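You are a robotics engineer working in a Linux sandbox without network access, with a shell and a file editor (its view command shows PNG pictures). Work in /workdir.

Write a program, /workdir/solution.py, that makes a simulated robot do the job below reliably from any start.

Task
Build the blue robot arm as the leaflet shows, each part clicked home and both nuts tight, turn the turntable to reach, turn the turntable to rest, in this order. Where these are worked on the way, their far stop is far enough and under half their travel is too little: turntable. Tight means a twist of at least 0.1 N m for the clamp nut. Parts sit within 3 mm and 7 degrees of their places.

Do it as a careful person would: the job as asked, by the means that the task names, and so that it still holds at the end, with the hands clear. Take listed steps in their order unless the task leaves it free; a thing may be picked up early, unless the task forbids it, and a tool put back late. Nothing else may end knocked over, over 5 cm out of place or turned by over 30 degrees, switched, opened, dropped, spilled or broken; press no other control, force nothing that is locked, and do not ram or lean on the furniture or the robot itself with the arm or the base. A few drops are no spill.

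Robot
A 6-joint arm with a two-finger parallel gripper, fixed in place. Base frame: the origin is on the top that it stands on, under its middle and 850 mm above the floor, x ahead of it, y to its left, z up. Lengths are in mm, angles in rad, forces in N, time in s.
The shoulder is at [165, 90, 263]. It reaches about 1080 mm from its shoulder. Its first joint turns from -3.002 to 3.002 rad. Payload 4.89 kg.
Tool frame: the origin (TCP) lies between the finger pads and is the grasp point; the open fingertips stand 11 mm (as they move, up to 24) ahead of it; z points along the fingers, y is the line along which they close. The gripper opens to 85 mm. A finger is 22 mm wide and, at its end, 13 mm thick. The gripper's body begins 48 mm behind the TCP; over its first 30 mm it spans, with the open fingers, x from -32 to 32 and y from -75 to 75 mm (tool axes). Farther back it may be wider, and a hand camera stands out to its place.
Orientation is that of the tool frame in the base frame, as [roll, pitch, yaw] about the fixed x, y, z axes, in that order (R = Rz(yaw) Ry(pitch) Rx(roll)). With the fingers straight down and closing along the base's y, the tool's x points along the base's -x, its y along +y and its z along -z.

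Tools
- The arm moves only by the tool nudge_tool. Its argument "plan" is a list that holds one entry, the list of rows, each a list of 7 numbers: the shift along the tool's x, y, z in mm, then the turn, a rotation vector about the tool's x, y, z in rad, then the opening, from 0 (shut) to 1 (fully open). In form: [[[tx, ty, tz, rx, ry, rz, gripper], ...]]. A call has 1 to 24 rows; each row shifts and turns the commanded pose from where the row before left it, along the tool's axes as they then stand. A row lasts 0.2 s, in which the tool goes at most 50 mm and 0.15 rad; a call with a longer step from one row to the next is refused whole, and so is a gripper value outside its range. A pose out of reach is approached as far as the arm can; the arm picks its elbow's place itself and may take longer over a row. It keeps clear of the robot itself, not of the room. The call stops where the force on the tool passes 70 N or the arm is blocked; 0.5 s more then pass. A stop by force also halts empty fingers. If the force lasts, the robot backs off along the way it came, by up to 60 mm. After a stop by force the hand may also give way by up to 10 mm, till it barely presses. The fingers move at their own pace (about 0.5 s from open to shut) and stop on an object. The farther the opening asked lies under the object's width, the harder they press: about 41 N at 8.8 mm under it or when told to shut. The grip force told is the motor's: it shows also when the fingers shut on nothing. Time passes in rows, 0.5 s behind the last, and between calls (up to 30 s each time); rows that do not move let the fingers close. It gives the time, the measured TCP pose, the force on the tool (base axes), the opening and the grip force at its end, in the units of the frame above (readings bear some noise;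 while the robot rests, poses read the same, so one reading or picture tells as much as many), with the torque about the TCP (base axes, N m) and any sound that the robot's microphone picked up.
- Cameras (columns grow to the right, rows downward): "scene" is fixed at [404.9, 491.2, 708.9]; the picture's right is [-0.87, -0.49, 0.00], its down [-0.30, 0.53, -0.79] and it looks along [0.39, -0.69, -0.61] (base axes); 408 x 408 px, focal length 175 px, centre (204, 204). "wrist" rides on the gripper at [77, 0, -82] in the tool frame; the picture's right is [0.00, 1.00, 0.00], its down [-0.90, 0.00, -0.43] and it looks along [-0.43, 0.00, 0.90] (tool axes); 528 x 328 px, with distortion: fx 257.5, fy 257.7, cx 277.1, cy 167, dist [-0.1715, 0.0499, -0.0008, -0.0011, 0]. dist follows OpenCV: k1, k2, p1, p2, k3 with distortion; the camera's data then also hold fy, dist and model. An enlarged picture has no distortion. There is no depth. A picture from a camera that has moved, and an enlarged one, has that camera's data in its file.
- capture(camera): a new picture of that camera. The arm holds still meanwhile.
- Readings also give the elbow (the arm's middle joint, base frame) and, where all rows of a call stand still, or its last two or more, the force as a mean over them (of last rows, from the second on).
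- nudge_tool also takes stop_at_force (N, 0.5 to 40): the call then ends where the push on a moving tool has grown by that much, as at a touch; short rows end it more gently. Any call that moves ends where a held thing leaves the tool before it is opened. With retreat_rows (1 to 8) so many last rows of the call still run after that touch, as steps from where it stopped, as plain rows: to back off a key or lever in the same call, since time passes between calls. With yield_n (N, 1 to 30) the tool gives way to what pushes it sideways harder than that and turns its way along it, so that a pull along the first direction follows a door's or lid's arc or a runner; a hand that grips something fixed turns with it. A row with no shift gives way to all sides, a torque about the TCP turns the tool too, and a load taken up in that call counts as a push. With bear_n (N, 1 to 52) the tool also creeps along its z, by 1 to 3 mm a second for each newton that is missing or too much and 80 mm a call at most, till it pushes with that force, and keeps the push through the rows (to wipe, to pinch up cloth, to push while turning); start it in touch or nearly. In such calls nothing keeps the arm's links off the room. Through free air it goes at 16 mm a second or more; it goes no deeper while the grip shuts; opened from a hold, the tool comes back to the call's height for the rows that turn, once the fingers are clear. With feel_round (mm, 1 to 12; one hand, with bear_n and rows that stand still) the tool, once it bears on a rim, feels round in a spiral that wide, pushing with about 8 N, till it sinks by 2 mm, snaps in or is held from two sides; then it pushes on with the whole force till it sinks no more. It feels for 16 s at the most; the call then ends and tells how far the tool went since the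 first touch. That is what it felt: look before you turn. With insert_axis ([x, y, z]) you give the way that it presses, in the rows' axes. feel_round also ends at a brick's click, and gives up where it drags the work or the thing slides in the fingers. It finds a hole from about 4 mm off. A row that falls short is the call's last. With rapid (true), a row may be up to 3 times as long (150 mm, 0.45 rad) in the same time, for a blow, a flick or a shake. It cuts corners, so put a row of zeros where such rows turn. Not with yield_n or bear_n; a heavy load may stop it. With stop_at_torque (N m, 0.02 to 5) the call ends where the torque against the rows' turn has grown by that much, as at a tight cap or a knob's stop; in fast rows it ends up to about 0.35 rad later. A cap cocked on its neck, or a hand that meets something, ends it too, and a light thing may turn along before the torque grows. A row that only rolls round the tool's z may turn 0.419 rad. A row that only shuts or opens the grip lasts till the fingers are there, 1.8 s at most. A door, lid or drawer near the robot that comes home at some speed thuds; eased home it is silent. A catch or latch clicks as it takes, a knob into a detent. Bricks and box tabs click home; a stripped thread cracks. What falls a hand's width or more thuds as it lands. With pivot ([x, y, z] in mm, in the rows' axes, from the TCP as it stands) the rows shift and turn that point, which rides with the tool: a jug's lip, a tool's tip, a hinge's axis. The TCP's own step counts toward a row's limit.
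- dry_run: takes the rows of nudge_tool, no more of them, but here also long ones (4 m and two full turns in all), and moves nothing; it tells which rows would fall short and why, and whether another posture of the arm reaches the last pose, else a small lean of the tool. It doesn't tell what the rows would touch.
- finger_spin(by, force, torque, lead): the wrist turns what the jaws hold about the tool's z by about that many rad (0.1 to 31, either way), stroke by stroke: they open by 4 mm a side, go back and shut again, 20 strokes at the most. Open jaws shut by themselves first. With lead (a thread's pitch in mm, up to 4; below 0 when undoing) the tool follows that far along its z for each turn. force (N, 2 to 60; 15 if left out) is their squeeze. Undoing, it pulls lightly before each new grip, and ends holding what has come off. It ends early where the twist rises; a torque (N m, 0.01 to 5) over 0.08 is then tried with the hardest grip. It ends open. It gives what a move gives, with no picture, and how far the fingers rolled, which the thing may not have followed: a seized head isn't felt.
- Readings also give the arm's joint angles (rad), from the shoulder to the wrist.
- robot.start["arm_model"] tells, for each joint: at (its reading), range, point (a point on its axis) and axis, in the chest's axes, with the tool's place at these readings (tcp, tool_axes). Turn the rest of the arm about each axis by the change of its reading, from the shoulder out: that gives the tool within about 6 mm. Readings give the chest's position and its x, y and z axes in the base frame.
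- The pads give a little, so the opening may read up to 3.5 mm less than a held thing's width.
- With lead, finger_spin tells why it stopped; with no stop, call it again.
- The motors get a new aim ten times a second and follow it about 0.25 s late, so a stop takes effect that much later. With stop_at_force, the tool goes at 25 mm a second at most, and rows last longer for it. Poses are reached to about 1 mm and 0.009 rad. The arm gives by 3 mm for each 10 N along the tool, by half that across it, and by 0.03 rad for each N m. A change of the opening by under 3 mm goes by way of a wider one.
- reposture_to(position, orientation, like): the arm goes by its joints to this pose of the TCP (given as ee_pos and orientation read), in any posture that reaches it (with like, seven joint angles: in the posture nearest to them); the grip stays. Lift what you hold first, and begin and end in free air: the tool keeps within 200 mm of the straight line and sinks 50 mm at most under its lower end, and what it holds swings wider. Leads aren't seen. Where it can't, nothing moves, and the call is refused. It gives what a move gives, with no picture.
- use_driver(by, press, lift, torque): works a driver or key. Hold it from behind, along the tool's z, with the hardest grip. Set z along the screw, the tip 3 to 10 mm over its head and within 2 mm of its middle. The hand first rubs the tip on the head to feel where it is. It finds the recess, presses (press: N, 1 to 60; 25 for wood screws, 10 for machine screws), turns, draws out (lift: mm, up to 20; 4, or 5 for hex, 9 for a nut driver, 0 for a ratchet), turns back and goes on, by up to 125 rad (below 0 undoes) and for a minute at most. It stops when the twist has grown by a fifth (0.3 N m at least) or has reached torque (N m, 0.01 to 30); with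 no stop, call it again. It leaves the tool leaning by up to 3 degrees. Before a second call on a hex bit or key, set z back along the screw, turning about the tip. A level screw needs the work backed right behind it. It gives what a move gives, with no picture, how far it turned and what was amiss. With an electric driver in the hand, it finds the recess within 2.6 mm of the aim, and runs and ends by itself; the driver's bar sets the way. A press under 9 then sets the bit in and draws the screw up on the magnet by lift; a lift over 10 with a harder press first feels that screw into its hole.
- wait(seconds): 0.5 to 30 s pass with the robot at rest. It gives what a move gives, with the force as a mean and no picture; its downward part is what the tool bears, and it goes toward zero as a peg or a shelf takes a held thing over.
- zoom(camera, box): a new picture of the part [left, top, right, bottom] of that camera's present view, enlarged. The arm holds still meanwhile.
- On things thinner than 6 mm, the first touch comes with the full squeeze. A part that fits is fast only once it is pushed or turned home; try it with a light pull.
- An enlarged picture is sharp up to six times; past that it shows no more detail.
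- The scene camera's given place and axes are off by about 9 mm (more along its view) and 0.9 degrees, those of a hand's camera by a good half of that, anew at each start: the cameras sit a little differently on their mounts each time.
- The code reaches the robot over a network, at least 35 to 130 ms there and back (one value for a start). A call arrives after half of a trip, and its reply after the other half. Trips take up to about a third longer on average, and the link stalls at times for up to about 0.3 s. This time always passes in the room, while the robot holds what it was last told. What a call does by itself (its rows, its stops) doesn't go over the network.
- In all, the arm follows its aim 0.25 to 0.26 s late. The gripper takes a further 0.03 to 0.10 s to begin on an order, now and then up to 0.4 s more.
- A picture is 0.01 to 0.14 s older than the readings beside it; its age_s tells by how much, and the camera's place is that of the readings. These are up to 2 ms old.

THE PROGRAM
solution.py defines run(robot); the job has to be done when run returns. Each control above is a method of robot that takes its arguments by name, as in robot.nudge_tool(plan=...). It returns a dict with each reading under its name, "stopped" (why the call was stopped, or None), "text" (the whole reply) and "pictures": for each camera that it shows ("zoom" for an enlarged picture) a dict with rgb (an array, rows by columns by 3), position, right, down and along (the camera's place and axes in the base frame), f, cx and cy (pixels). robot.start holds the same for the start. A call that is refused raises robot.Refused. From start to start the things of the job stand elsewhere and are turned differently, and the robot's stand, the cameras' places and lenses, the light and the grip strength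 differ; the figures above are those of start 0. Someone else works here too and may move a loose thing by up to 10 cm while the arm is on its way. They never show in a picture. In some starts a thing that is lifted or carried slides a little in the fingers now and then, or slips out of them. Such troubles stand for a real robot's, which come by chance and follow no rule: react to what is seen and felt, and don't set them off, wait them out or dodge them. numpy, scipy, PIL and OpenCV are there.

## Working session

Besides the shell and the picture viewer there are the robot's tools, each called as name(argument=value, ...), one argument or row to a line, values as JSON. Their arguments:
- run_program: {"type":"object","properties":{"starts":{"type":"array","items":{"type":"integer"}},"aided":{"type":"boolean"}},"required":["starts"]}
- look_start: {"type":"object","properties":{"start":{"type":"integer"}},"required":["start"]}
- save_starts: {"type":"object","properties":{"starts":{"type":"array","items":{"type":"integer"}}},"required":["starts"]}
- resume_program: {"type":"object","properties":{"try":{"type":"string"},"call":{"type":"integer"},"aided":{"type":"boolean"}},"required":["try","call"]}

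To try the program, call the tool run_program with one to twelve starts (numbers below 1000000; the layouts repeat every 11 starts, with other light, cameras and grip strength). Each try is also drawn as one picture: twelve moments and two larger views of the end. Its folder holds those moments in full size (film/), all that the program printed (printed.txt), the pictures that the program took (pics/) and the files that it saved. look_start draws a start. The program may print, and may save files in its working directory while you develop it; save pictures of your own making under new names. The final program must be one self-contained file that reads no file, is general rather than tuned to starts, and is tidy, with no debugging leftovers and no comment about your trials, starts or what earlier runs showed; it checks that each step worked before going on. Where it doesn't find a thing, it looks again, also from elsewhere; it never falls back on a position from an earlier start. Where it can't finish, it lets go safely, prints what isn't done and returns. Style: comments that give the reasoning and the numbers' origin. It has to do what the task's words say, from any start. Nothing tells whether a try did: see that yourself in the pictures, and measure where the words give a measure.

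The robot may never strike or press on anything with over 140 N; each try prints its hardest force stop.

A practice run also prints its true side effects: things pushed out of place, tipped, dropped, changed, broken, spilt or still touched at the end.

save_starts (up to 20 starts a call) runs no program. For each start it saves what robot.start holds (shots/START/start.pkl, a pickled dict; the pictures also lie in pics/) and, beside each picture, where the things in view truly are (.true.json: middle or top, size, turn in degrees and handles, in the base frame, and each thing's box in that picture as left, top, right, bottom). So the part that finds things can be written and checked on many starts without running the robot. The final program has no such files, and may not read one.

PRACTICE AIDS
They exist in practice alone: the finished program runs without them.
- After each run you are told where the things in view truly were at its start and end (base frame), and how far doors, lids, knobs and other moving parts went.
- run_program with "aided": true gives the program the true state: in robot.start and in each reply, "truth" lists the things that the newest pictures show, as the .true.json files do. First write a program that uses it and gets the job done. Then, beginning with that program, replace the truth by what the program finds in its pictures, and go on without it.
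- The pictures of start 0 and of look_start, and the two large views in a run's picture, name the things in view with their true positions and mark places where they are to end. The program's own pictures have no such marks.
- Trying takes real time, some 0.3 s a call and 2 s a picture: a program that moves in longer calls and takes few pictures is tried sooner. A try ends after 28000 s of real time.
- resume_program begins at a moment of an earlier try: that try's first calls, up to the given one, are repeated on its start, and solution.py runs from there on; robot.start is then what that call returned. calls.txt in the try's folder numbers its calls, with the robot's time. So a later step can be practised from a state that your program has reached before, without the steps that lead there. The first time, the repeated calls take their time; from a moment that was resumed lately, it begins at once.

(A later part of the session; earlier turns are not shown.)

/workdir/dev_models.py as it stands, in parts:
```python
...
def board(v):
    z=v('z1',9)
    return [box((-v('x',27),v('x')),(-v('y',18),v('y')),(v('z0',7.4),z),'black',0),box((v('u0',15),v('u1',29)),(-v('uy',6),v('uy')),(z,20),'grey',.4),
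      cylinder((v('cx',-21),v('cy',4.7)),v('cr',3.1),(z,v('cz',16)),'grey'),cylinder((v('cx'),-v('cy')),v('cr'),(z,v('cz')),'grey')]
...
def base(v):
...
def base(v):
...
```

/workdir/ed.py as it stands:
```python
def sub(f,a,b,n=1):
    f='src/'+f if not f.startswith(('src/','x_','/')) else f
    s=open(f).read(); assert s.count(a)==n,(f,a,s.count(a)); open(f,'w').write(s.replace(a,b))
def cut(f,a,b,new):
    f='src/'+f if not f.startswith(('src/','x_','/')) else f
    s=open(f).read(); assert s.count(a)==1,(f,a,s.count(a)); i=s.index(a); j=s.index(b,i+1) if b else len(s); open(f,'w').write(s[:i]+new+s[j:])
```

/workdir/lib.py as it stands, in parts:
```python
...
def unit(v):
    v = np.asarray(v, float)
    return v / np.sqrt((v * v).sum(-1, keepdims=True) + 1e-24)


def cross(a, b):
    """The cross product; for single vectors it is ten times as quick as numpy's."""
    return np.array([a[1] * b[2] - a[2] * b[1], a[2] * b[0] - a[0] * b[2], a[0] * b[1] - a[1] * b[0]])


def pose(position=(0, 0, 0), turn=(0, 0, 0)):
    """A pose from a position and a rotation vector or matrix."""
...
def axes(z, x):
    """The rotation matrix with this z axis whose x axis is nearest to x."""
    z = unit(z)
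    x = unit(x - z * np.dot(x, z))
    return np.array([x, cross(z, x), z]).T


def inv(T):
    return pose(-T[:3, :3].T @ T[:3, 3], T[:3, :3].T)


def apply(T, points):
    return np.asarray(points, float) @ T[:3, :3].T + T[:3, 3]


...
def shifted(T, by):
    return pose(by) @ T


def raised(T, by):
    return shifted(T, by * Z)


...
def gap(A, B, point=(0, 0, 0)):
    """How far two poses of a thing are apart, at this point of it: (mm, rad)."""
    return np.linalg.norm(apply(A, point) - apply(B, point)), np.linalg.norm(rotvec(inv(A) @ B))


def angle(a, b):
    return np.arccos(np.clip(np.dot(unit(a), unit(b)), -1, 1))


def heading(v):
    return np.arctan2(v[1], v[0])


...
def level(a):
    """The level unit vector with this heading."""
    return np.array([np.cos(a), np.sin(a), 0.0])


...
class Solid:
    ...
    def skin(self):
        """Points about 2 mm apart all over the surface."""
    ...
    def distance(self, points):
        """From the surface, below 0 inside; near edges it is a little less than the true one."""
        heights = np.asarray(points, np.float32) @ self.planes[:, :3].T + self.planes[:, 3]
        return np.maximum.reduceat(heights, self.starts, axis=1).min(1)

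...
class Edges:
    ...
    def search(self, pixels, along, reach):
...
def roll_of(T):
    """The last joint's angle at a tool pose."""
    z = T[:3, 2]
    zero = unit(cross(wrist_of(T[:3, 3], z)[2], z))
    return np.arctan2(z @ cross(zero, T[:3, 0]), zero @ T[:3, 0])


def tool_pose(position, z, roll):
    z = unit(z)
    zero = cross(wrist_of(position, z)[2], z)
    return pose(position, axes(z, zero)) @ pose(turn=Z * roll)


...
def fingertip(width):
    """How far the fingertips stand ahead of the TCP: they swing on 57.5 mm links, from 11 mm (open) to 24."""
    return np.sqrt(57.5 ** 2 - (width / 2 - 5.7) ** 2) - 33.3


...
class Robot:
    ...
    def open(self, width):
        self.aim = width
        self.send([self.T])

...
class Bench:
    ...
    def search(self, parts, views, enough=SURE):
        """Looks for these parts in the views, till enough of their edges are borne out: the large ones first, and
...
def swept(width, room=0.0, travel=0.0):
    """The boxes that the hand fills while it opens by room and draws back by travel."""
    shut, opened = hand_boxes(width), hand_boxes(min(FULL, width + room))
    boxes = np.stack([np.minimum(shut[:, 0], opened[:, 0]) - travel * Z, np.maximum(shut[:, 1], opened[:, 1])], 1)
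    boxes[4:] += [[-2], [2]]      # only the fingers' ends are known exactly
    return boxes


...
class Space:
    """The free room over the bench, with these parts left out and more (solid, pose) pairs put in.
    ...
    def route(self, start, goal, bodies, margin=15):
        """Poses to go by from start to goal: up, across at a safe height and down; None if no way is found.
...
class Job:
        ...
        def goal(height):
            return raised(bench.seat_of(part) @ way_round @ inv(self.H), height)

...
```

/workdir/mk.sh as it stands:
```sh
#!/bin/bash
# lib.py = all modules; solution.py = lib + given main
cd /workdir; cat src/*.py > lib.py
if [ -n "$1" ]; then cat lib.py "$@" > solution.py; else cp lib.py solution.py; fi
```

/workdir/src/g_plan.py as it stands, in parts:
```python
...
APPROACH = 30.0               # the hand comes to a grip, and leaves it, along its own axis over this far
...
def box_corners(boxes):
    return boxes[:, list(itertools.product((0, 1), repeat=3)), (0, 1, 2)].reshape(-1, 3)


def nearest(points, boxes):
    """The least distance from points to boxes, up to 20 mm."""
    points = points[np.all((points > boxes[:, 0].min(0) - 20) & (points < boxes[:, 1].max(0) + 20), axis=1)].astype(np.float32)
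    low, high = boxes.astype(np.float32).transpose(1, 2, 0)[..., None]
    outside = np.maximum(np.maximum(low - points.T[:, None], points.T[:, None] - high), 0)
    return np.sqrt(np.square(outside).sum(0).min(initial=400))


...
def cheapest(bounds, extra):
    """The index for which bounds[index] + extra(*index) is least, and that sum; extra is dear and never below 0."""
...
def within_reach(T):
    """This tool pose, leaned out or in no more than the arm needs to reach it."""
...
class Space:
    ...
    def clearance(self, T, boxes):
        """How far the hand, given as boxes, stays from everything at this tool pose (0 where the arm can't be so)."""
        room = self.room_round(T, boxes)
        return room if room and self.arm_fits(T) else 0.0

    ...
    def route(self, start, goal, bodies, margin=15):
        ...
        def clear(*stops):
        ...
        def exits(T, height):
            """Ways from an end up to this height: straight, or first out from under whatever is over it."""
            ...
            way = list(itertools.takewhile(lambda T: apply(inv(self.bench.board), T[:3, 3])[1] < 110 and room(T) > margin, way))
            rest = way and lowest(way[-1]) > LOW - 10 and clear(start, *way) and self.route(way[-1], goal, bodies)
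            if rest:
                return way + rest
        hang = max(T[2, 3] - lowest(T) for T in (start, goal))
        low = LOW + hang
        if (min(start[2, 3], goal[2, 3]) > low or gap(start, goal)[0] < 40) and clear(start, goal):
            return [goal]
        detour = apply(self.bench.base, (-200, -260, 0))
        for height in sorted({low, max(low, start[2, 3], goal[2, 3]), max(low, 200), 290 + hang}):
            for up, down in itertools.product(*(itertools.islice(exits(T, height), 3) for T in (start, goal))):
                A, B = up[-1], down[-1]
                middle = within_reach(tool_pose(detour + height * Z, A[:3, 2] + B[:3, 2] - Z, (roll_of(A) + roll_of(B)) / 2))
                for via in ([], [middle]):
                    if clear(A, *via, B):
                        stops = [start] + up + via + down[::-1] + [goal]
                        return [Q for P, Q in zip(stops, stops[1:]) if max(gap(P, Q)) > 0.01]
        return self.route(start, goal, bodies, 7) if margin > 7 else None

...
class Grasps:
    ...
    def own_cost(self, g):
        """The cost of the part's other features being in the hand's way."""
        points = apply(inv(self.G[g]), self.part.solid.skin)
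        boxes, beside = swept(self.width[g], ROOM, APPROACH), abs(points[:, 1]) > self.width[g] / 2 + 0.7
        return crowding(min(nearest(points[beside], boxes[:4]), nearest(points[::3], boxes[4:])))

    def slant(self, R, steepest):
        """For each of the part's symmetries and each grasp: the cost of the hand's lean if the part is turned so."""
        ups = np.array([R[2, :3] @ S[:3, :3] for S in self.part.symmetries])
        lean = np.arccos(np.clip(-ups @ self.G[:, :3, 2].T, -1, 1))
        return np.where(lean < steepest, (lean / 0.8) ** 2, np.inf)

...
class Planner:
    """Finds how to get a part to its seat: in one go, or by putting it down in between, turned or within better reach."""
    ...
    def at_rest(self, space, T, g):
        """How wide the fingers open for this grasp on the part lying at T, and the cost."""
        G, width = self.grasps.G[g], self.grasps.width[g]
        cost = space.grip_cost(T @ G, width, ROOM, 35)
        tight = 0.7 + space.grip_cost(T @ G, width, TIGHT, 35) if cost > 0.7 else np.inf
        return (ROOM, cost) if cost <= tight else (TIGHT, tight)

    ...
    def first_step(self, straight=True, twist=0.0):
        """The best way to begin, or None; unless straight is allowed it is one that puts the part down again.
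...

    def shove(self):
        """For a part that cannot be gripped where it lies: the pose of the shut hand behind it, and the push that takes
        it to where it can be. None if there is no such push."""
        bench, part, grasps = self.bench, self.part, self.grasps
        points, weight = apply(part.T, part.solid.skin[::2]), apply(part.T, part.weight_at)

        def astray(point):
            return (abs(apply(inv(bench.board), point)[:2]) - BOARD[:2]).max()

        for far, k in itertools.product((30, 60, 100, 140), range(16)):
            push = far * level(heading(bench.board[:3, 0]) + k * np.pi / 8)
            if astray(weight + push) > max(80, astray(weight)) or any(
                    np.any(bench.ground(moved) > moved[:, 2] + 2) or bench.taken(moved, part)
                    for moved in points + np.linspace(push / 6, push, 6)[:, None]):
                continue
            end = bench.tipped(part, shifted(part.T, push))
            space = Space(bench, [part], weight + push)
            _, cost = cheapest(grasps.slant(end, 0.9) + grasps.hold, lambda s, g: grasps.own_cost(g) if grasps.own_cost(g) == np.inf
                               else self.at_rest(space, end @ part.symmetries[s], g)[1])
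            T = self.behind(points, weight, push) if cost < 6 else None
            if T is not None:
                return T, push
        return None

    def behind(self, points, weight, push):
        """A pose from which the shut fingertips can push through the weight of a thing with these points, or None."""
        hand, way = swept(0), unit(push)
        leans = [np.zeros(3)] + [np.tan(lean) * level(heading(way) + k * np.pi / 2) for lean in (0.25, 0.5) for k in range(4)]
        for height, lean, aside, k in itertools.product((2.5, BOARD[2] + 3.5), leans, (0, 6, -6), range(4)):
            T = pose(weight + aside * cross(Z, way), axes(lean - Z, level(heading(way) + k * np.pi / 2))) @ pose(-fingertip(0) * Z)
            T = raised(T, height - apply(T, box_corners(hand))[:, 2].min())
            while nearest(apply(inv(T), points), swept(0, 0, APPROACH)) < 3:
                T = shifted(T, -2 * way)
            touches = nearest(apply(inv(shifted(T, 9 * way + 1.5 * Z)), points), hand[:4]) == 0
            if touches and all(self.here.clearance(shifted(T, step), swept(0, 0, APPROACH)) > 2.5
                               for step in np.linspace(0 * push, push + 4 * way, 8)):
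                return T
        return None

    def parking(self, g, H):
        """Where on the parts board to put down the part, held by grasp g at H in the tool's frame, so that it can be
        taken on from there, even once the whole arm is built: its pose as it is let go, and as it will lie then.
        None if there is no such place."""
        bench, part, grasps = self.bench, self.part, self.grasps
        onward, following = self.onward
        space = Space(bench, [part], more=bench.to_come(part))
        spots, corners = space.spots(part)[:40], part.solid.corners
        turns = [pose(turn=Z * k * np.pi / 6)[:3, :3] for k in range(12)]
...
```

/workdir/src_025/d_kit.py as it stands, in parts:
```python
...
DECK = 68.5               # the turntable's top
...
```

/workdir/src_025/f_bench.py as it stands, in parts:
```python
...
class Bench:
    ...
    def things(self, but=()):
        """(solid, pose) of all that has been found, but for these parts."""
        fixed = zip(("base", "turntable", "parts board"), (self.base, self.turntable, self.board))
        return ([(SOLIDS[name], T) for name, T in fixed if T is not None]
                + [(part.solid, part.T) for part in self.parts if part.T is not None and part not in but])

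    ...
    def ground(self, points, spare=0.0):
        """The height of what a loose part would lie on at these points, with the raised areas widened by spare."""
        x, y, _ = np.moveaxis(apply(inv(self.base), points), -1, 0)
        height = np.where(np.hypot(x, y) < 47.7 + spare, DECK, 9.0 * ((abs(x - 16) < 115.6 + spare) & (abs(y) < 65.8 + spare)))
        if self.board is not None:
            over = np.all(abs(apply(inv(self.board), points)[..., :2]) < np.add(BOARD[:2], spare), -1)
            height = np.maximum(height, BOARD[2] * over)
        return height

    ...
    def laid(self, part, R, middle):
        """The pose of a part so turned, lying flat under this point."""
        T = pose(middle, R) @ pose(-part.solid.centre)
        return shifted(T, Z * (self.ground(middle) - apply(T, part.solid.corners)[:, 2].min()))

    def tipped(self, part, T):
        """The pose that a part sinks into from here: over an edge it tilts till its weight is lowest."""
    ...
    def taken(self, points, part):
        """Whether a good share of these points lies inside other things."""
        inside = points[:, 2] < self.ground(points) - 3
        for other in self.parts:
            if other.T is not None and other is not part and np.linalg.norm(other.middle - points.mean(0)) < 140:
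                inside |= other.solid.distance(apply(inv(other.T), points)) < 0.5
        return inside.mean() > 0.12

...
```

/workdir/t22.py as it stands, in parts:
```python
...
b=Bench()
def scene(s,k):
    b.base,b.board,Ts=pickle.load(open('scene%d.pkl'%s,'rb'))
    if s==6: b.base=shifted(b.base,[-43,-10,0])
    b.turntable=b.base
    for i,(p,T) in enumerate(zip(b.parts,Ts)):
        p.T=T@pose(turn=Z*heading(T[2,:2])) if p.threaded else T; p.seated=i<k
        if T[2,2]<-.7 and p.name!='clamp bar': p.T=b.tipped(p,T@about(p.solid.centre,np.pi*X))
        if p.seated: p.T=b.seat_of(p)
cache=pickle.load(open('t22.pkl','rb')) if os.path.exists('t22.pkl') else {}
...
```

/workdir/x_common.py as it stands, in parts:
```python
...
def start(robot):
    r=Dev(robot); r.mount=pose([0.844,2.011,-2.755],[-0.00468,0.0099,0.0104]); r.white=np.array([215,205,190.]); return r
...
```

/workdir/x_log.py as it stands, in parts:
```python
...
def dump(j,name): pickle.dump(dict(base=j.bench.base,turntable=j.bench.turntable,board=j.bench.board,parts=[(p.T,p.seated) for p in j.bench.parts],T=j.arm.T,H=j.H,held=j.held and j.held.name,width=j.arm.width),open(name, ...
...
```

```bash
cd /workdir && cat x_drop.py; grep -h -A4 "DROP" runs/025_start2[4-9]/log.txt | cut -c1-170 | head -60
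```

```text
# ======== dev stress test: opens the fingers on the way, to exercise the recovery
RNG=[None]; DROPPED=set(); PDROP=0.4
_travel=Job.travel
def true_of(arm,name,cam='scene'):
    r=arm.robot.capture(camera=cam); key=name.split()[-1] if 'nut' in name or 'finger' in name else name
    return [(t['centre'],t.get('yaw'),t.get('tilt')) for t in r.get('truth',[]) if key in t['name']]
def travel(self,goal):
    arm,p=self.arm,self.held
    if RNG[0] is None: RNG[0]=np.random.default_rng(int(arm.lens['f']*1000)+SEED)
    if p and p not in DROPPED:
        DROPPED.add(p)
        if RNG[0].random()<PDROP:
            stops=Space(self.bench,[p],arm.T[:3,3]).route(arm.T,goal,[(np.eye(4),swept(round(arm.width))),(self.H,p.solid.boxes)])
            if stops:
                poses=[T for A,B in zip([arm.T]+stops,stops) for T in between(A,B)]
                k=RNG[0].integers(len(poses))
                arm.follow(poses[:k+1]); at=apply(arm.T@self.H,p.solid.centre)
                arm.open(min(FULL,arm.width+14)); arm.move(raised(arm.T,25)); arm.open(0); arm.call('wait',seconds=1)
                L('  DROP',p.name,'%d/%d'%(k+1,len(poses)),at,'->',true_of(arm,p.name))
                self.check_hold()
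    return _travel(self,goal)
Job.travel=travel
SEED=0
def a_nut(s,r,c,name,**k):
    if (name=='finger_spin' and ('rose' in r['text'] or k['force']>20)) or 'stop_at_torque' in k:
        L('     NUT',k.get('torque',k.get('stop_at_torque')),[t for t in true_of(s,'clamp nut','wrist') if t[0][2]>90 and np.hypot(*(np.array(t[0])-s.T[:3,3])[:2])<9])
wrapm(Robot,'call',after=a_nut)
 129   DROP battery pack 1/12 [861.6 -65.9  77.1] -> [([861.0, -66.0, 19.0], 17.0, 0)]
 129   SETBACK it slipped out of the fingers
 130 == battery pack  rt 321 cpu 62
 135   examine 0.49 [861.3 -65.4   8.1][-0.2 -0.2 17.6] moved 2.2 0.02 ['o3', 'o4']
 135   take w29.7+12 tip[ 4.  0. 15.] dir[ 0.3  0.  -1. ] lean 15 roll -0.6 cost 2.7 seat 
--
 208   DROP control board 9/15 [951.  144.3  99.8] -> [([959.0, 139.0, 14.0], -9.0, 23)]
 208   SETBACK it slipped out of the fingers
 208 == control board  rt 462 cpu 82
 214   examine 0.14 [941.4 150.1   9.7][  2.7   7.6 -27.6] moved 1.8 0.14 ['o9', 'o10']
 214   search 2 {'control b': 0.42}
--
 369   DROP left clamp nut 1/16 [935.3 -21.6  72.9] -> [([946.0, -22.0, 9.0], 90.0, 90), ([592.0, -109.0, 7.0], -123.0, 0)]
 369   SETBACK it slipped out of the fingers
 369 == left clamp nut  rt 687 cpu 113
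 376   examine 0.20 [936.6 -20.5   7.2][ -0.  -16.8 166.5] moved 7.4 2.27 ['o27', 'o28']
 376   search 2 {'left clam': 0.59}
--
 665   DROP right clamp nut 3/16 [620.3 -79.5 105.8] -> [([834.0, 221.0, 104.0], 132.0, 0), ([620.0, -80.0, 15.0], -105.0, 0)]
 665   SETBACK it slipped out of the fingers
 665 == right clamp nut  rt 996 cpu 136
 672   examine 0.60 [621.7 -78.9   7.9][  5.1   2.4 -67. ] moved 1.8 0.12 ['o39', 'o40']
 672   take w16.7+12 tip[0. 0. 5.] dir[ 0.  0. -1.] lean 6 roll 1.0 cost 4.4 seat 
--
 945   DROP upper arm 8/18 [642.8  46.2 117.1] -> [([644.0, 40.0, 27.0], 48.0, 92)]
 945   SETBACK it slipped out of the fingers
 945 == upper arm  rt 1327 cpu 168
 950   examine 0.08 [579.4 119.   11.7][81.8  9.4 47.8] moved 4.3 0.09 ['o48', 'o49']
 950   search 2 {'upper arm': 0.45}
--
1248   DROP claw servo 9/27 [692.3  83.6 180.2] -> [([632.0, 141.0, 6.0], 109.0, 90)]
1248   SETBACK it slipped out of the fingers
1248 == claw servo  rt 1742 cpu 213
1257   examine 0.01 [694.9  84.5   7.8][  -3.1    1.5 -115.9] moved 2.9 0.08 ['o74', 'o75']
1257   search 2 {'claw serv': 0.0}
--
1545   DROP blue claw finger 10/16 [660.6  65.8 223.4] -> [([677.0, 68.0, 14.0], -20.0, 0), ([660.0, 156.0, 242.0], 0.0, 0)]
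1545   SETBACK it slipped out of the fingers
1545 == blue claw finger  rt 2138 cpu 274
1552   examine 0.11 [696.5  64.8   7.2][ 0.6 -1.7 -3.4] moved 5.2 0.05 ['o98', 'o99']
1552   search 2 {'blue claw': 0.62}
--
 138   DROP battery pack 3/30 [ 578.5 -652.4  100.1] -> [([579.0, -652.0, 19.0], 141.0, 0)]
 138   SETBACK it slipped out of the fingers
 138 == battery pack  rt 472 cpu 113
 150   examine 0.56 [ 579.5 -651.9    8.1][  0.   -0.2 141.7] moved 1.7 0.07 ['o3', 'o4']
 150   take w29.7+12 tip[ 4.  0. 15.] dir[ 0.3  0.  -1. ] lean 15 roll 2.8 cost 3.0 seat 
--
 230   DROP control board 12/20 [ 732.3 -566.2   99. ] -> [([726.0, -570.0, 10.0], -64.0, 0)]
 230   SETBACK it slipped out of the fingers
 230 == control board  rt 600 cpu 122
 237   examine 0.13 [ 725.9 -566.3    0.3][-5.1  9.2 -9. ] moved 1.9 0.12 ['o9', 'o10']
 237   search 2 {'control b': 0.42}
--
 399   DROP left clamp nut 1/8 [ 532.3 -506.2   72.8] -> [([533.0, -505.0, 15.0], 127.0, 0), ([285.0, -224.0, 7.0], -34.0, 0)]
 399   SETBACK it slipped out of the fingers
 399 == left clamp nut  rt 780 cpu 150
 405   examine 0.62 [ 533.7 -505.     8. ][ -0.1  -0.1 109.8] moved 1.0 0.11 ['o25', 'o26']
 405   take w16.7+12 tip[0. 0. 5.] dir[ 0.  0. -1.] lean 0 roll -0.0 cost 4.1 seat 
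--
```

```bash
cd /workdir && python3 - <<'EOF'
import re,glob,numpy as np
rows=[]
for f in glob.glob('runs/025_start*/log.txt'):
    for l in open(f):
        m=re.search(r'DROP (.*?) \d+/\d+ \[(.*?)\] -> (.*)',l)
        if m:
            at=np.array(m[2].split(),float); ends=eval(m[3])
            if ends:
                d=min(np.hypot(*(np.array(e[0])-at)[:2]) for e in ends if e[0][2]<95) if any(e[0][2]<95 for e in ends) else -1
                rows.append((at[2],d,m[1]))
for r in sorted(rows): print('%3.0f %3.0f %s'%r,end=' | ')
EOF
```

```text
 68   0 left clamp nut |  70 106 left clamp nut |  73   0 left clamp nut |  73   1 left clamp nut |  73  11 left clamp nut |  74   1 left clamp nut |  76  13 battery pack |  77   1 battery pack |  80   4 battery pack |  95   1 right clamp nut |  95   1 right clamp nut |  96  17 right clamp nut |  97 118 right clamp nut |  97  70 blue claw finger |  99  64 control board |  99   7 control board | 100  10 control board | 100   1 battery pack | 100  40 control board | 100  66 control board | 102   0 battery pack | 103  72 control board | 104   1 right clamp nut | 105  75 claw servo | 106   1 right clamp nut | 107   4 battery pack | 108 407 battery pack | 109  46 upper arm | 114  69 upper arm | 117   6 upper arm | 135 116 claw servo | 173  75 claw servo | 180  34 blue claw finger | 180  83 claw servo | 180  95 upper arm | 223  27 blue claw finger | 223  17 blue claw finger | 256 188 blue claw finger | 
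```

```bash
cd /workdir && cat > t23.py <<'EOF'
src=open('t22.py').read().split('tot=[]')[0]; exec(src)
for a in sys.argv[1:]:
    s,k=map(int,a.split(',')); scene(s,k); p=b.parts[k]; start,goal,H,w=cache[s,k]
    stops=Space(b,[p],start[:3,3]).route(start,goal,[(np.eye(4),swept(round(w))),(H,p.solid.boxes)])
    print(s,p.name,*['%s/%.0f'%(apply(inv(b.base),T[:3,3]).round(0).astype(int),np.degrees(angle(T[:3,2],-Z))) for T in [start]+stops])
EOF
python3 t23.py 1,11 4,9 5,5 6,11 2,10 5,10 0,10 0,11 3,12 8,13
```

```text
1 claw servo [ -94 -311   71]/0 [ -94 -311  106]/0 [-105 -264  106]/0 [-115 -218  106]/0 [-125 -171  106]/0 [-200 -260  106]/0 [-156  -30  373]/0 [-156  -30  293]/0
4 forearm [-181 -337   58]/60 [-181 -337   93]/60 [-188 -303  138]/52 [-196 -268  172]/43 [-203 -233  178]/35 [-211 -199  155]/31 [-218 -164  117]/30 [-218 -164   75]/30
5 right clamp nut [ -10 -305   61]/0 [ -10 -305   96]/0 [ -71 -279   96]/0 [-132 -252   96]/0 [-193 -226   96]/0 [-254 -199   96]/0 [-254 -199   54]/0
6 claw servo [-199 -305   71]/0 [-199 -305  106]/0 [-192 -259  106]/0 [-185 -213  106]/0 [-178 -167  106]/0 [-171 -122  106]/0 [-200 -260  106]/0 [-157  -30  373]/0 [-157  -30  293]/0
2 claw plate [ -60 -122   77]/0 [ -60 -222  107]/0 [-130  -30  376]/0 [-130  -30  296]/0
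5 claw plate [-101 -121   78]/0 [-101 -221  108]/0 [-130  -30  376]/0 [-130  -30  296]/0
0 claw plate [ -32 -147   77]/0 [ -32 -147  104]/0 [-200 -260  104]/0 [-130  -30  376]/0 [-130  -30  296]/0
0 claw servo [-169  -92   72]/30 [-206 -108  141]/30 [-200 -260  107]/4 [-110  -30  363]/24 [-150  -30  294]/30
3 green claw finger [ -26 -117   73]/1 [ -26 -117  100]/1 [-200 -260  100]/0 [-203  -51  373]/0 [-203  -51  293]/0
8 blue claw finger [-151 -259   71]/0 [-151 -259   98]/0 [-161 -209   98]/0 [-172 -159   98]/0 [-200 -260   98]/0 [-203  -10  372]/0 [-203  -10  292]/0
```

```bash
cd /workdir && python3 - <<'EOF'
exec(open('ed.py').read())
f='src/g_plan.py'
cut(f,'''        detour = apply(self.bench.base, (-200, -260, 0))''','''        return self.route(start, goal, bodies, 7)''','''        heights = sorted({low, max(low, start[2, 3], goal[2, 3]), max(low, 200), 290 + hang})
        for detours, count, height in itertools.product(([], [apply(self.bench.base, (-200, -260, 0))]), (1, 3), heights):
            for up, down in itertools.product(*(itertools.islice(exits(T, height), count) for T in (start, goal))):
                A, B = up[-1], down[-1]
                via = [within_reach(tool_pose(point + height * Z, A[:3, 2] + B[:3, 2] - Z, (roll_of(A) + roll_of(B)) / 2))
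                       for point in detours]
                if clear(A, *via, B):
                    stops = [start] + up + via + down[::-1] + [goal]
                    return [Q for P, Q in zip(stops, stops[1:]) if max(gap(P, Q)) > 0.01]
''')
EOF
./mk.sh; python3 t23.py 1,11 6,11 2,10 5,10 0,10 0,11 3,12 8,13;  timeout 550 python3 t22.py 0 1 2 3 4 5 6 7 8 9 10 | cut -d'|' -f2
```

```text
1 claw servo [ -94 -311   71]/0 [ -94 -311  106]/0 [-105 -264  106]/0 [-115 -218  106]/0 [-125 -171  106]/0 [-125 -171  326]/0 [-156  -30  326]/0 [-156  -30  293]/0
6 claw servo [-199 -305   71]/0 [-199 -305  106]/0 [-192 -259  106]/0 [-185 -213  106]/0 [-178 -167  106]/0 [-171 -122  106]/0 [-171 -222  136]/0 [-171 -222  293]/0 [-157  -30  293]/0
2 claw plate [ -60 -122   77]/0 [ -60 -222  107]/0 [ -60 -222  296]/0 [-130  -30  296]/0
5 claw plate [-101 -121   78]/0 [-101 -221  108]/0 [-101 -221  296]/0 [-130  -30  296]/0
0 claw plate [ -32 -147   77]/0 [ -32 -147  104]/0 [ -32 -147  296]/0 [-130  -30  296]/0
0 claw servo [-169  -92   72]/30 [-206 -108  141]/30 [-206 -108  294]/30 [-150  -30  294]/30
3 green claw finger [ -26 -117   73]/1 [ -26 -117  100]/1 [ -26 -117  320]/1 [-203  -51  320]/0 [-203  -51  293]/0
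8 blue claw finger [-151 -259   71]/0 [-151 -259   98]/0 [-161 -209   98]/0 [-172 -159   98]/0 [-172 -159  318]/0 [-203  -10  318]/0 [-203  -10  292]/0
 1.5/6 0.2/4 0.8/4 0.8/5 0.3/5 1.3/8 0.7/2 2.8/7 2.4/9 3.1/7 4.3/3 3.8/3 5.6/7 4.8/7 
 0.6/6 0.4/6 0.8/3 0.8/7 1.1/5 1.4/6 1.0/8 3.5/5 2.4/8 2.7/8 4.6/4 6.7/7 4.1/7 2.3/6 
 1.2/7 0.0/3 0.8/3 3.1/9 0.9/6 3.8/8 0.7/3 3.1/6 2.9/3 1.6/8 8.5/3 7.1/5 6.5/4 7.3/7 
 1.3/7 0.2/5 2.2/8 1.0/4 0.5/4 0.5/8 0.2/7 4.5/4 3.0/6 3.3/6 2.2/8 5.1/4 5.6/4 5.0/4 
 2.0/8 0.8/3 2.1/7 0.7/6 0.9/6 4.3/7 0.1/5 2.5/8 2.7/7 9.6/7 3.8/5 3.7/6 4.1/5 3.7/7 
 0.8/6 0.1/4 0.8/3 - 0.1/2 6.0/6 0.5/4 3.6/6 2.5/7 2.9/7 8.4/3 3.8/6 6.1/7 3.2/5 
 2.1/7 0.9/5 0.8/5 0.9/3 0.2/4 0.5/6 2.0/8 3.3/7 2.9/9 1.5/7 5.1/3 6.6/8 6.3/7 4.4/6 
 2.1/8 0.1/5 0.8/3 0.7/5 0.3/5 0.7/7 0.4/4 3.3/8 3.3/7 2.4/7 4.1/3 5.7/9 6.3/3 3.7/6 
 0.1/4 0.9/5 0.9/3 1.4/7 0.3/4 0.4/7 0.3/4 3.8/4 3.2/8 1.2/9 3.2/7 7.1/4 3.5/6 4.9/6 
 2.2/7 0.5/8 1.5/9 1.0/3 0.1/2 0.9/8 0.4/6 2.8/7 5.7/7 3.3/8 5.3/3 4.1/4 6.7/6 5.2/5 
 1.0/5 0.1/4 0.9/3 1.1/4 0.3/5 2.6/7 0.5/7 3.0/8 3.7/3 2.6/6 3.3/5 6.3/4 - 0.8/3 
[ 2.6   5.66 82.06  0.33]
```

```bash
cd /workdir && python3 - <<'EOF'
exec(open('ed.py').read())
f='src/g_plan.py'
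cut(f,'''        heights = sorted({low''','''        return self.route(start, goal, bodies, 7)''','''        detour = apply(self.bench.base, (-200, -240, 0))
        for height in sorted({low, max(low, start[2, 3], goal[2, 3]), max(low, 200), 290 + hang}):
            for up, down in itertools.product(*(itertools.islice(exits(T, height), 3) for T in (start, goal))):
                A, B = up[-1], down[-1]
                middle = within_reach(tool_pose(detour + height * Z, A[:3, 2] + B[:3, 2] - Z, (roll_of(A) + roll_of(B)) / 2))
                for via in ([], [middle]):
                    if clear(A, *via, B):
                        stops = [start] + up + via + down[::-1] + [goal]
                        return [Q for P, Q in zip(stops, stops[1:]) if max(gap(P, Q)) > 0.01]
''')
EOF
./mk.sh; timeout 550 python3 t22.py 0 1 2 3 4 5 6 7 8 9 10 | cut -d'|' -f2; sed -n 1,219p src/d_kit.py
```

```text
 1.5/6 0.2/4 0.3/3 0.4/4 0.3/5 1.3/8 0.7/2 2.5/7 2.0/9 3.1/8 3.4/4 3.1/4 3.4/7 3.9/7 
 0.2/6 0.4/6 0.3/3 0.8/7 0.8/4 0.8/5 1.0/8 1.4/4 1.2/7 2.8/9 2.6/4 5.2/7 3.2/7 1.9/7 
 1.2/7 0.0/3 0.3/3 3.0/8 0.8/5 3.7/7 0.7/3 1.2/5 2.5/4 1.8/8 4.9/3 2.7/5 3.5/4 3.9/6 
 0.9/7 0.2/5 2.1/7 0.4/3 0.8/4 0.5/8 0.3/7 1.7/3 2.0/6 2.4/6 1.4/8 3.2/5 3.2/4 3.5/4 
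 2.0/8 0.1/3 1.9/6 0.4/5 0.9/6 3.8/7 0.1/5 1.0/7 1.8/7 9.6/7 2.1/5 2.3/6 3.0/5 3.3/7 
 0.3/5 0.1/4 0.3/3 - 0.1/2 6.0/6 0.8/5 1.6/5 1.0/6 2.9/8 4.9/3 3.1/6 3.5/7 3.5/6 
 1.9/7 0.1/4 0.3/4 0.4/3 0.2/4 0.5/6 0.8/7 1.5/6 1.7/8 1.7/8 3.6/4 4.5/8 3.6/7 3.8/6 
 2.0/8 0.1/5 0.3/3 0.4/4 0.6/5 0.7/7 0.4/4 1.4/7 2.4/7 2.4/8 3.3/4 4.2/9 3.1/5 2.6/5 
 0.1/4 0.1/4 0.3/3 1.0/6 0.7/4 0.4/7 0.3/4 1.5/3 2.4/7 1.2/9 2.3/7 3.4/3 3.4/7 4.5/6 
 2.3/6 0.5/8 1.3/8 0.4/3 0.1/2 0.6/7 0.4/6 1.4/6 4.0/6 3.3/9 3.5/4 2.7/4 3.1/6 4.4/5 
 1.0/5 0.1/4 0.3/3 0.4/3 0.6/5 2.6/7 0.6/8 1.5/7 2.2/4 2.8/7 2.6/6 2.7/5 - 0.8/3 
[ 1.83  5.55 80.3   0.35]
# ---------------------------------------------------------------- the kit
# All sizes are measured on the kit itself. Each part is drawn as it sits in the leaflet: z up, the servo horns
# facing -y, the arm pointing along -x, and the origin at its foot (under its socket, if it has one).

SIDES = (-1, 1)
BOARD = (225, 88, 8)      # the plywood parts board: half its length and width, and its thickness
DECK = 68.5               # the turntable's top
STUD = (34.0, 16.1)       # the studs stand at plus and minus this x
POST_TOP = 88.4           # the clamp bar lies on the posts under the studs


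def span(half, middle=0.0):
    return middle - half, middle + half


def pocket(middle, inner, outer, z, colour):
    """Four walls round a pocket, from their inner and outer half sizes."""
    x, y = middle
    return ([wall(0, x + s * inner[0], x + s * outer[0], span(outer[1], y), z, colour) for s in SIDES]
            + [wall(1, y + s * inner[1], y + s * outer[1], span(inner[0], x), z, colour) for s in SIDES])


def cradle(x, inner, outer, back, slot, front, z):
    """A servo's seat: a back wall, and side walls with a slot for its lugs."""
    return ([wall(1, *back, span(inner, x), z, "blue")]
            + [wall(0, x + s * inner, x + s * outer, y, z, "blue")
               for s in SIDES for y in ((slot[1], back[1]), (front, slot[0]))])


def socket(colour):
    """The block that goes over a 16 x 6 mm tenon."""
    return [box(span(11.9), span(6.9), (0, 21.9), colour, 0.5), box(span(9), span(4), (-0.05, 1), "hole", 0)]


def servo(colour, half, height, lugs, label, shaft, shoulder):
    """A lying servo with its lugs, its label and its white horn, whose tenon points up from shoulder."""
    x, y = shaft
    return [box(span(half[0]), span(half[1]), (0, height), colour, 0.7),
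            box(span(lugs[0]), span(1.15, lugs[1]), (1.1, height - 1.2), colour, 0.4),
            box(span(label[0]), span(4.15, label[1]), (height - 1, height + 0.05), "white", 0),
            cylinder((x, height / 2), 5.5, (-half[1] - 2, -half[1]), colour, 1, sides=12),
            cylinder((x, height / 2), 7, span(3.9, y), "white", 1, sides=16),
            box(span(11, x), span(3.9, y), (height / 2 + 0.2, shoulder), "white", 0.7),
            tenon(span(8.05, x), span(3.05, y), (shoulder, shoulder + 17.4), "white")]


def claw_finger(colour, side):
    """side is 1 for the finger at the front, which bends out towards -y, and -1 for its mirror image."""
    def mirrored(points):
        return [(x, side * y) for x, y in points]

    return ([box((4.2 * s, 7.9 * s), span(7.9), (0, 11.9), colour) for s in SIDES]
            + [box(span(4.2), (4.2 * s, 7.9 * s), (0, 11.9), colour) for s in SIDES]
            + [prism(mirrored([(-7, 2.8), (-7, -7.7), (-30, -18.2), (-33.2, -10.2)]), (0, 10.1), colour, radius=0.5),
               prism(mirrored([(-30.7, -14.8), (-32.7, -17.9), (-58, -3.3), (-58, 4.8), (-50.3, 4.8)]),
                     (0, 10.1), colour, radius=0.5),
               box((-57.8, -49.3), (4.8 * side, 5.9 * side), (0.5, 9.6), "black", 0),
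               box(span(6), (7.9 * side, 10.5 * side), (0, 5), colour)])


def base_pieces():
    screws = [cylinder((x, 55.4 * s), 2.6, (8, 9.4), "grey", radius=0, sides=10) for x in (-89.4, 121.2) for s in SIDES]
    return ([box((-99.6, 131.6), span(65.8), (0, 9), "white", 1), cylinder((0, 0), 47.8, (9, 62), "white", sides=28),
             box(span(28, 97.6), span(19.8, -22.1), (9, 12), "black"),
             box(span(19.3, 98), span(2.2, -9), (12, 21), "black"), box(span(14.3, 98), span(2.2, -35), (12, 21), "black")]
            + [cylinder((98.2 + 12 * s, 31.9), 2.7, (8, 9.1), "brass", radius=0, sides=12) for s in SIDES]
            + pocket((98.2, 31.9), (26.6, 15.5), (30, 18.8), (9, 17.9), "white") + screws)


def turntable_pieces():
    return ([cylinder((0, 0), 47.7, (63.1, DECK), "blue", sides=48),
             prism([(-47.8, 0), (-37.8, 5.3), (-37.8, -5.3)], (DECK - 1, DECK + 0.05), "white", radius=0)]
            + cradle(0, 20.5, 24, (27.5, 31), (-2.4, 1.2), -10.8, (DECK, 78.7))
            + [cylinder((s * STUD[0], STUD[1]), 6.45, (DECK, POST_TOP), "blue", radius=0.6) for s in SIDES]
            + [cylinder((s * STUD[0], STUD[1]), 2.55, (POST_TOP, 102.8), "grey", radius=0.6, sides=12) for s in SIDES])


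SHAPES = {
    "base": base_pieces(),
    "turntable": turntable_pieces(),
    "parts board": [box(span(BOARD[0]), span(BOARD[1]), (0, BOARD[2]), "wood")]
    + [tenon(span(8, x), span(3, y), (BOARD[2], 23.6), "grey") for x, y in ((-178.3, 38.1), (-92.2, -62))],
    "battery pack": [box(span(25.85), span(14.85), (0, 21.7), "orange", 1.5),
                     box((19.6, 22), span(14.95), (-0.1, 21.8), "black", 1.5)],
    "control board": [box(span(27), span(17.9), (8, 9.5), "black", 0), box((15.1, 28.9), span(5.95), (9.5, 19.7), "grey", 0.4),
                      box(span(17), span(0.4, 13), (0, 8), "hand", 0), box(span(12), span(0.4, -13), (0, 8), "hand", 0)]
    + [cylinder((-20, 4.5 * s), 3.2, (9.5, 16.5), "grey", sides=12) for s in SIDES],
    "shoulder servo": servo("black", (19.75, 18.35), 20.2, (26.85, -8.75), (15.1, 13.8), (-10, -27.85), 20.8),
    "clamp bar": [box(span(42.9), span(7.95), (0, 7.8), "blue")]
    + [cylinder((s * STUD[0], 0), 3.1, (-0.05, 7.85), "hole", radius=0, sides=16) for s in SIDES],
    "clamp nut": [cylinder((0, 0), 8.35, (3.8, 12.8), "brass", radius=0.4), cylinder((0, 0), 5.4, (0, 3.8), "brass", sides=16),
                  cylinder((0, 0), 2.8, (-0.05, 12.85), "hole", radius=0, sides=12)],
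    "upper arm": socket("blue") + cradle(-11.5, 16.4, 19.9, (28.9, 32.5), (7.2, 10.2), -0.9, (101.1, 109))
    + [prism([(-11.9, 21.9), (11.9, 21.9), (3.3, 96.1), (-26.7, 96.1)], span(3.9), "blue", 1),
       prism([(-2.5, 21.9), (2.5, 21.9), (-9, 96.1), (-14, 96.1)], (3.9, 7), "blue", 1),
       prism([(7, 71), (7, 96.1), (27.9, 96.1)], span(3, -11.6), "blue", 0),
       box(span(19.9, -11.5), (-3.8, 32.5), (96.1, 101.1), "blue", 0.6)],
    "elbow servo": servo("purple", (15.65, 14.8), 17, (22.85, -5), (12.1, 10.55), (-7.95, -24.25), 17.5),
    "servo clip": [box(span(24.1), span(6.95), (22, 26), "white", 0.5)]
    + [box((20.5 * s, 24.2 * s), span(6.95), (0, 22), "white") for s in SIDES],
    "forearm": socket("green") + [box((-101, 0), span(2.9), (0.4, 21.8), "green", 0.5),
                                  box(span(10.8, -101), span(6.9), (0.3, 21.8), "green", 0.7),
                                  tenon(span(8, -101), span(2.95), (21.8, 39.3), "green")],
    "claw plate": socket("blue") + pocket((-26.05, 0), (6.4, 11.9), (9.5, 15), (4.4, 12.7), "blue")
    + [box((-40, -11.9), span(13), (0, 4.4), "blue", 0.7), box((-63.7, -40), span(24.8), (0, 4.4), "blue", 1)]
    + [tenon(span(4, -53.05), span(4, 12 * s), (4.4, 19.9), "blue", rise=2) for s in SIDES],
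    "claw servo": [box(span(5.95), span(11.35), (0, 21.3), "red", 0.6), box(span(5.95), span(16), (15.2, 17.6), "red", 0.4),
                   cylinder((0, -5.55), 5.4, (21.3, 26), "red", radius=0.5, sides=16),
                   cylinder((0, -5.55), 5.15, (26, 29.4), "white", radius=0.5, sides=16),
                   cylinder((0, 1.4), 2.8, (21.3, 25), "red", radius=0.6, sides=12)],
    "green claw finger": claw_finger("green", 1),
    "blue claw finger": claw_finger("blue", -1),
}
SOLIDS = {name: Solid(pieces, 0.8 if name == "clamp nut" else 1.5) for name, pieces in SHAPES.items()}


def resting_attitudes(solid, weight_at, symmetries):
    """The rotations in which a solid lies still on a level surface, and the tilt that it takes to tip it from each."""
    hull = ConvexHull(solid.corners)
    downs, tilts = [], []
    for plane in hull.equations[np.argsort(-hull.equations @ np.r_[weight_at, 1])]:
        down, height = plane[:3], -plane @ np.r_[weight_at, 1]
        if any(angle(S[:3, :3] @ down, other) < 0.2 for other in downs for S in symmetries):
            continue
        feet = solid.corners[solid.corners @ down + plane[3] > -0.3]
        flat = (feet - weight_at) @ axes(down, np.eye(3)[np.abs(down).argmin()])[:, :2]
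        tilt = np.arctan2(-ConvexHull(flat, qhull_options="QJ").equations[:, 2].max(), height)
        if tilt > 0.12:
            downs.append(down)
            tilts.append(tilt)
    return [axes(-down, np.eye(3)[np.abs(down).argmin()]).T for down in downs], tilts


class Part:
    """One of the kit's parts, with where it belongs and what is known of it now.

    It sits at seat in the frame of its carrier, and goes in by depth. Each of its grips is a block of it
    that the pads may squeeze: (x span, y span, z span, the axis that they close along[, a turn about z]).
    """

    def __init__(self, name, colour, carrier, seat, depth, grips, symmetries=(), shape=None):
        self.name, self.colour, self.carrier, self.seat, self.depth = name, colour, carrier, pose(seat), depth
        self.grips, self.symmetries = grips, [np.eye(4), *symmetries]
        self.solid = solid = SOLIDS[shape or name]
        grid = np.stack(np.meshgrid(*(np.arange(a + 0.7, b, 1.5) for a, b in zip(solid.low, solid.high))), -1).reshape(-1, 3)
        self.weight_at = grid[solid.distance(grid) < 0].mean(0)
        self.rests, self.steadiness = resting_attitudes(solid, self.weight_at, self.symmetries)
        self.threaded = shape == "clamp nut"
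        self.clicks = not name.startswith("clamp")
        self.T = None                 # where it was last seen; None while that isn't known
        self.not_at = []              # where it seemed to be from afar, and was not
        self.seated = self.cleared = False

    def grasps(self):
        return Grasps(self)

    def falls_to(self, up, rest):
        """Whether the part topples into this resting attitude if it is let go on the bench with this direction of it up."""
        arms = self.solid.corners - self.weight_at
        for _ in range(200):
            foot = arms[(arms @ up).argmin()]
            up = unit(up + 0.03 * unit(foot - up * (foot @ up)))
        return any(angle(S[:3, :3] @ up, rest[2]) < 0.1 for S in self.symmetries)

    @property
    def middle(self):
        return apply(self.T, self.solid.centre)

    @property
    def size(self):
        """The height of a picture that holds all of it."""
        return 2 * self.solid.reach + 22


def kit():
    """The parts, in the order of the leaflet's steps."""
    def nut(name, side):
        return Part(name, "gold", "clamp bar", (side * STUD[0], 0, 7.8), 7, [(span(2), span(8.35), (3.8, 12.8), 1)],
                    [pose(turn=Z * k * np.pi / 12) for k in range(1, 24)], "clamp nut")

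    def finger(colour, side):
        return Part(colour + " claw finger", colour, "claw plate", (-53.05, -12 * side, 4.4), 16,
                    [((-32, -10), span(4.6, 0.5 * side), (0, 10.1), 1, 0.44 * side), ((-30, -7), span(9, -9 * side), (0, 10.1), 2),
                     ((-58, 7.9), span(4, 0.75 * side), (0, 10.1), 0), (span(7.5), span(7.9), (5.5, 11.9), 1)])

    half_turns = [about((0, 0, 3.9), np.pi * axis) for axis in (Z, X, Y)]
    return [
        Part("battery pack", "orange", "base", (98.2, 31.9, 9.8), 9,
             [(span(24), span(14.85), (1.5, 20.2), 1), (span(25.85), span(13), (1.5, 20.2), 0), (span(24), span(13), (0, 21.7), 2)]),
        Part("control board", "black", "base", (98, -22, 15.8), 6,
             [(span(26), span(17.9), (6.5, 9.5), 1), ((15.5, 28.5), span(5.95), (9.5, 19.7), 1),
              ((-27, 28.9), span(4), (8, 10.5), 0)]),
        Part("shoulder servo", "black", "turntable", (0, 8.2, DECK + 0.4), 10,
             [(span(19), span(18.35), (0.7, 19.5), 1), (span(19.75), (-7, 17.6), (0.7, 19.5), 0), (span(19), span(17.6), (0, 20.2), 2)]),
        Part("clamp bar", "blue", "turntable", (0, STUD[1], POST_TOP + 0.4), 15,
             [(span(40), span(7.95), (0, 7.8), 1), (span(28), span(7.9), (0, 7.8), 2)], half_turns),
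        nut("left clamp nut", -1),
        nut("right clamp nut", 1),
        Part("upper arm", "blue", "shoulder servo", (-10, -27.85, 21.4), 18,
             [(span(19.9, -11.5), (-1, 32), (96.5, 108), 0), (span(11.9), span(6.5), (0.5, 21.5), 0),
              (span(11.5), span(6.9), (0.5, 21.5), 1)]),
        Part("elbow servo", "purple", "upper arm", (-11.5, 13.7, 101.1), 8,
             [(span(15.65), (-3.5, 14), (0.7, 16.3), 0), (span(15), span(14.8), (0.7, 16.3), 1), (span(15), span(14), (0, 17), 2)]),
        Part("servo clip", "white", "upper arm", (-11.5, 22, 96), 22,
             [(span(24.2), span(6.9), (8, 25.5), 0), (span(23), span(6.95), (22, 26), 1)], [pose(turn=np.pi * Z)]),
        Part("forearm", "green", "elbow servo", (-7.95, -24.25, 17.9), 18,
             [(span(11.4), span(6.9), (0.5, 21.4), 1), ((-89, -13), span(2.9), (1, 21.3), 1),
              (span(8, -101), span(2.9), (22, 36.8), 0), ((-89, -13), span(2.5), (0.4, 21.8), 2)]),
        Part("claw plate", "blue", "forearm", (-101, 0, 22), 18,
             [(span(11.4), span(6.9), (0.5, 21.4), 1), ((-63, -41), span(24.8), (0.5, 4), 1), (span(9, -26), span(15), (4.4, 12.7), 1),
              (span(11), span(6.5), (0, 21.9), 2), ((-63.7, -40), span(24), (0.5, 4), 0)]),
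        Part("claw servo", "red", "claw plate", (-26.05, 0, 4.4), 9,
             [(span(5.5), span(16), (15.2, 17.6), 1), (span(5.95), span(11), (0.6, 20.7), 0)]),
        finger("green", 1),
        finger("blue", -1),
    ]
```

```bash
cd /workdir && python3 - <<'EOF'
exec(open('ed.py').read())
f='src/g_plan.py'
cut(f,'''    def shove(self):''','''    def parking(self''','''    def shove(self):
        """For a part that cannot be gripped where it lies: the pose of the shut hand behind it, and a push that takes
        it to where it can be, or else farthest into the open. None if there is no such push."""
        bench, part, grasps = self.bench, self.part, self.grasps
        points, weight = apply(part.T, part.solid.skin[::2]), apply(part.T, part.weight_at)
        lesser = []

        def astray(point):
            """How far a point is beyond the room between the board's front and the back of the base."""
            return (abs(apply(inv(bench.board), point)[:2] - (0, 95)) - (305, 170)).max()

        def hemmed(point):
            return np.linalg.norm(point - bench.board[:3, 3]) - 2 * np.linalg.norm(point - bench.base[:3, 3])

        for far, k in itertools.product((30, 60, 100, 140), range(16)):
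            push = far * level(heading(bench.board[:3, 0]) + k * np.pi / 8)
            if astray(weight + push) > max(0, astray(weight)) or any(
                    np.any(bench.ground(moved) > moved[:, 2] + 2) or bench.taken(moved, part)
                    for moved in points + np.linspace(push / 6, push, 6)[:, None]):
                continue
            end = bench.tipped(part, shifted(part.T, push))
            space = Space(bench, [part], weight + push)
            _, cost = cheapest(grasps.slant(end, 0.9) + grasps.hold, lambda s, g: grasps.own_cost(g) if grasps.own_cost(g) == np.inf
                               else self.at_rest(space, end @ part.symmetries[s], g)[1])
            if cost < 6:
                T = self.behind(points, weight, push)
                if T is not None:
                    return T, push
            elif far < 100 and hemmed(weight + push) < hemmed(weight):
                lesser.append(push)
        for push in sorted(lesser, key=lambda push: hemmed(weight + push)):
            T = self.behind(points, weight, push)
            if T is not None:
                return T, push
        return None

    def behind(self, points, weight, push):
        """A pose from which the shut fingertips can push through the weight of a thing with these points, or None."""
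        hand, way = swept(0, 0, APPROACH), unit(push)
        leans = [np.zeros(3)] + [np.tan(lean) * level(heading(way) + k * np.pi / 4) for lean in (0.25, 0.5, 0.75, 1) for k in range(8)]
        heights = np.unique(self.bench.ground(weight + np.linspace(-30 * way, push, 8))) + 2.5
        for lean, height, aside, k in itertools.product(leans, heights, (0, 6, -6), range(4)):
            T = pose(weight + aside * cross(Z, way), axes(lean - Z, level(heading(way) + k * np.pi / 2))) @ pose(-fingertip(0) * Z)
            T = raised(T, height - apply(T, box_corners(hand))[:, 2].min())
            if self.here.clearance(shifted(T, push / 2), hand) < 2.5:
                continue
            while nearest(apply(inv(T), points), hand) < 3:
                T = shifted(T, -2 * way)
            touches = nearest(apply(inv(shifted(T, 9 * way + 1.5 * Z)), points), swept(0)[:4]) == 0
            if touches and all(self.here.clearance(shifted(T, step), hand) > 2.5 for step in np.linspace(0 * push, push + 4 * way, 8)):
                return T
        return None

''')
sub('f_bench.py','DECK, 9.0 * (','DECK, PLATE * (')
sub('d_kit.py','''DECK = 68.5               # the turntable's top
''','''PLATE, DECK = 9.8, 68.5   # the tops of the base plate and of the turntable
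''')
EOF
./mk.sh; cat > t24.py <<'EOF'
src=open('t22.py').read().split('cache=')[0]; exec(src)
# Monte Carlo: parts dropped on or by the base plate; usage seed seconds [names]
rng=np.random.default_rng(int(sys.argv[1])); T_END=time.time()+float(sys.argv[2]); names=sys.argv[3:]
stat=collections.defaultdict(lambda:np.zeros(4,int)); os.makedirs('mc2',exist_ok=True)
def plan(p):
    pl=Planner(b,p)
    return pl,next(filter(None,(pl.first_step(True,t) for t in (0,.35,-.35,.7,-.7))),None)
def fix(p,T): return T@pose(turn=Z*heading(T[2,:2])) if p.threaded and abs(T[2,2])<.99 else T
def solve(p):
    for n in range(4):
        pl,st=plan(p)
        if st: return min(n,2)
        sh=pl.shove()
        if sh is None: return 3
        p.T=fix(p,b.tipped(p,shifted(p.T,sh[1])))
    return 3
while time.time()<T_END:
    s=rng.integers(11); k=rng.integers(14); p=b.parts[k]
    if names and not any(n in p.name for n in names): continue
    scene(s,k)
    w=np.array(p.steadiness)**2; R0=p.rests[rng.choice(len(w),p=w/w.sum())]
    at=apply(b.base,(rng.uniform(-130,140),rng.uniform(-85,60),0))
    if b.ground(at)>20: continue
    T=b.tipped(p,b.laid(p,pose(turn=Z*rng.uniform(0,7))[:3,:3]@R0,at)); pts=apply(T,p.solid.skin[::3])
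    if pts[:,2].min()>12 or any(so.distance(apply(inv(P),pts[pts[:,2]>11])).min(initial=9)<0.5 for so,P in b.things([p])): continue
    p.T=T=fix(p,T); t0=time.time(); kind=solve(p)
    if kind==3 or time.time()-t0>60:
        print('NO PLAN' if kind==3 else 'slow',s,p.name,apply(inv(b.base)@T,p.solid.centre).round(0),'->',apply(inv(b.base),p.middle).round(0),'%.0fs'%(time.time()-t0),flush=True)
        pickle.dump((s,k,T),open('mc2/%d_%d_%d.pkl'%(s,k,rng.integers(1e5)),'wb'))
    stat[p.name][kind]+=1
for p in b.parts: print(p.name,stat[p.name],end='; ')
EOF
(OMP_NUM_THREADS=1 timeout 570 python3 t24.py 1 420 > o1.txt 2>&1 &) ; OMP_NUM_THREADS=1 timeout 570 python3 t24.py 2 420 > o2.txt 2>&1; sleep 5; cat o1.txt; echo; cat o2.txt
```

```text
NO PLAN 1 left clamp nut [26. 56. 16.] -> [26. 56. 16.] 59s
slow 0 green claw finger [-124.   35.   11.] -> [-152.   47.    6.] 90s

NO PLAN 10 claw servo [-60. -82.  10.] -> [-60. -82.  10.] 9s
NO PLAN 8 claw servo [ 52. -45.  16.] -> [ 52. -45.  16.] 187s
battery pack [5 0 0 0]; control board [5 0 0 0]; shoulder servo [3 0 0 0]; clamp bar [3 0 0 0]; left clamp nut [7 0 0 0]; right clamp nut [2 0 0 0]; upper arm [2 0 0 0]; elbow servo [3 1 0 0]; servo clip [3 0 0 0]; forearm [0 0 0 0]; claw plate [4 0 0 0]; claw servo [0 0 0 2]; green claw finger [1 0 0 0]; blue claw finger [3 0 0 0]; 
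```

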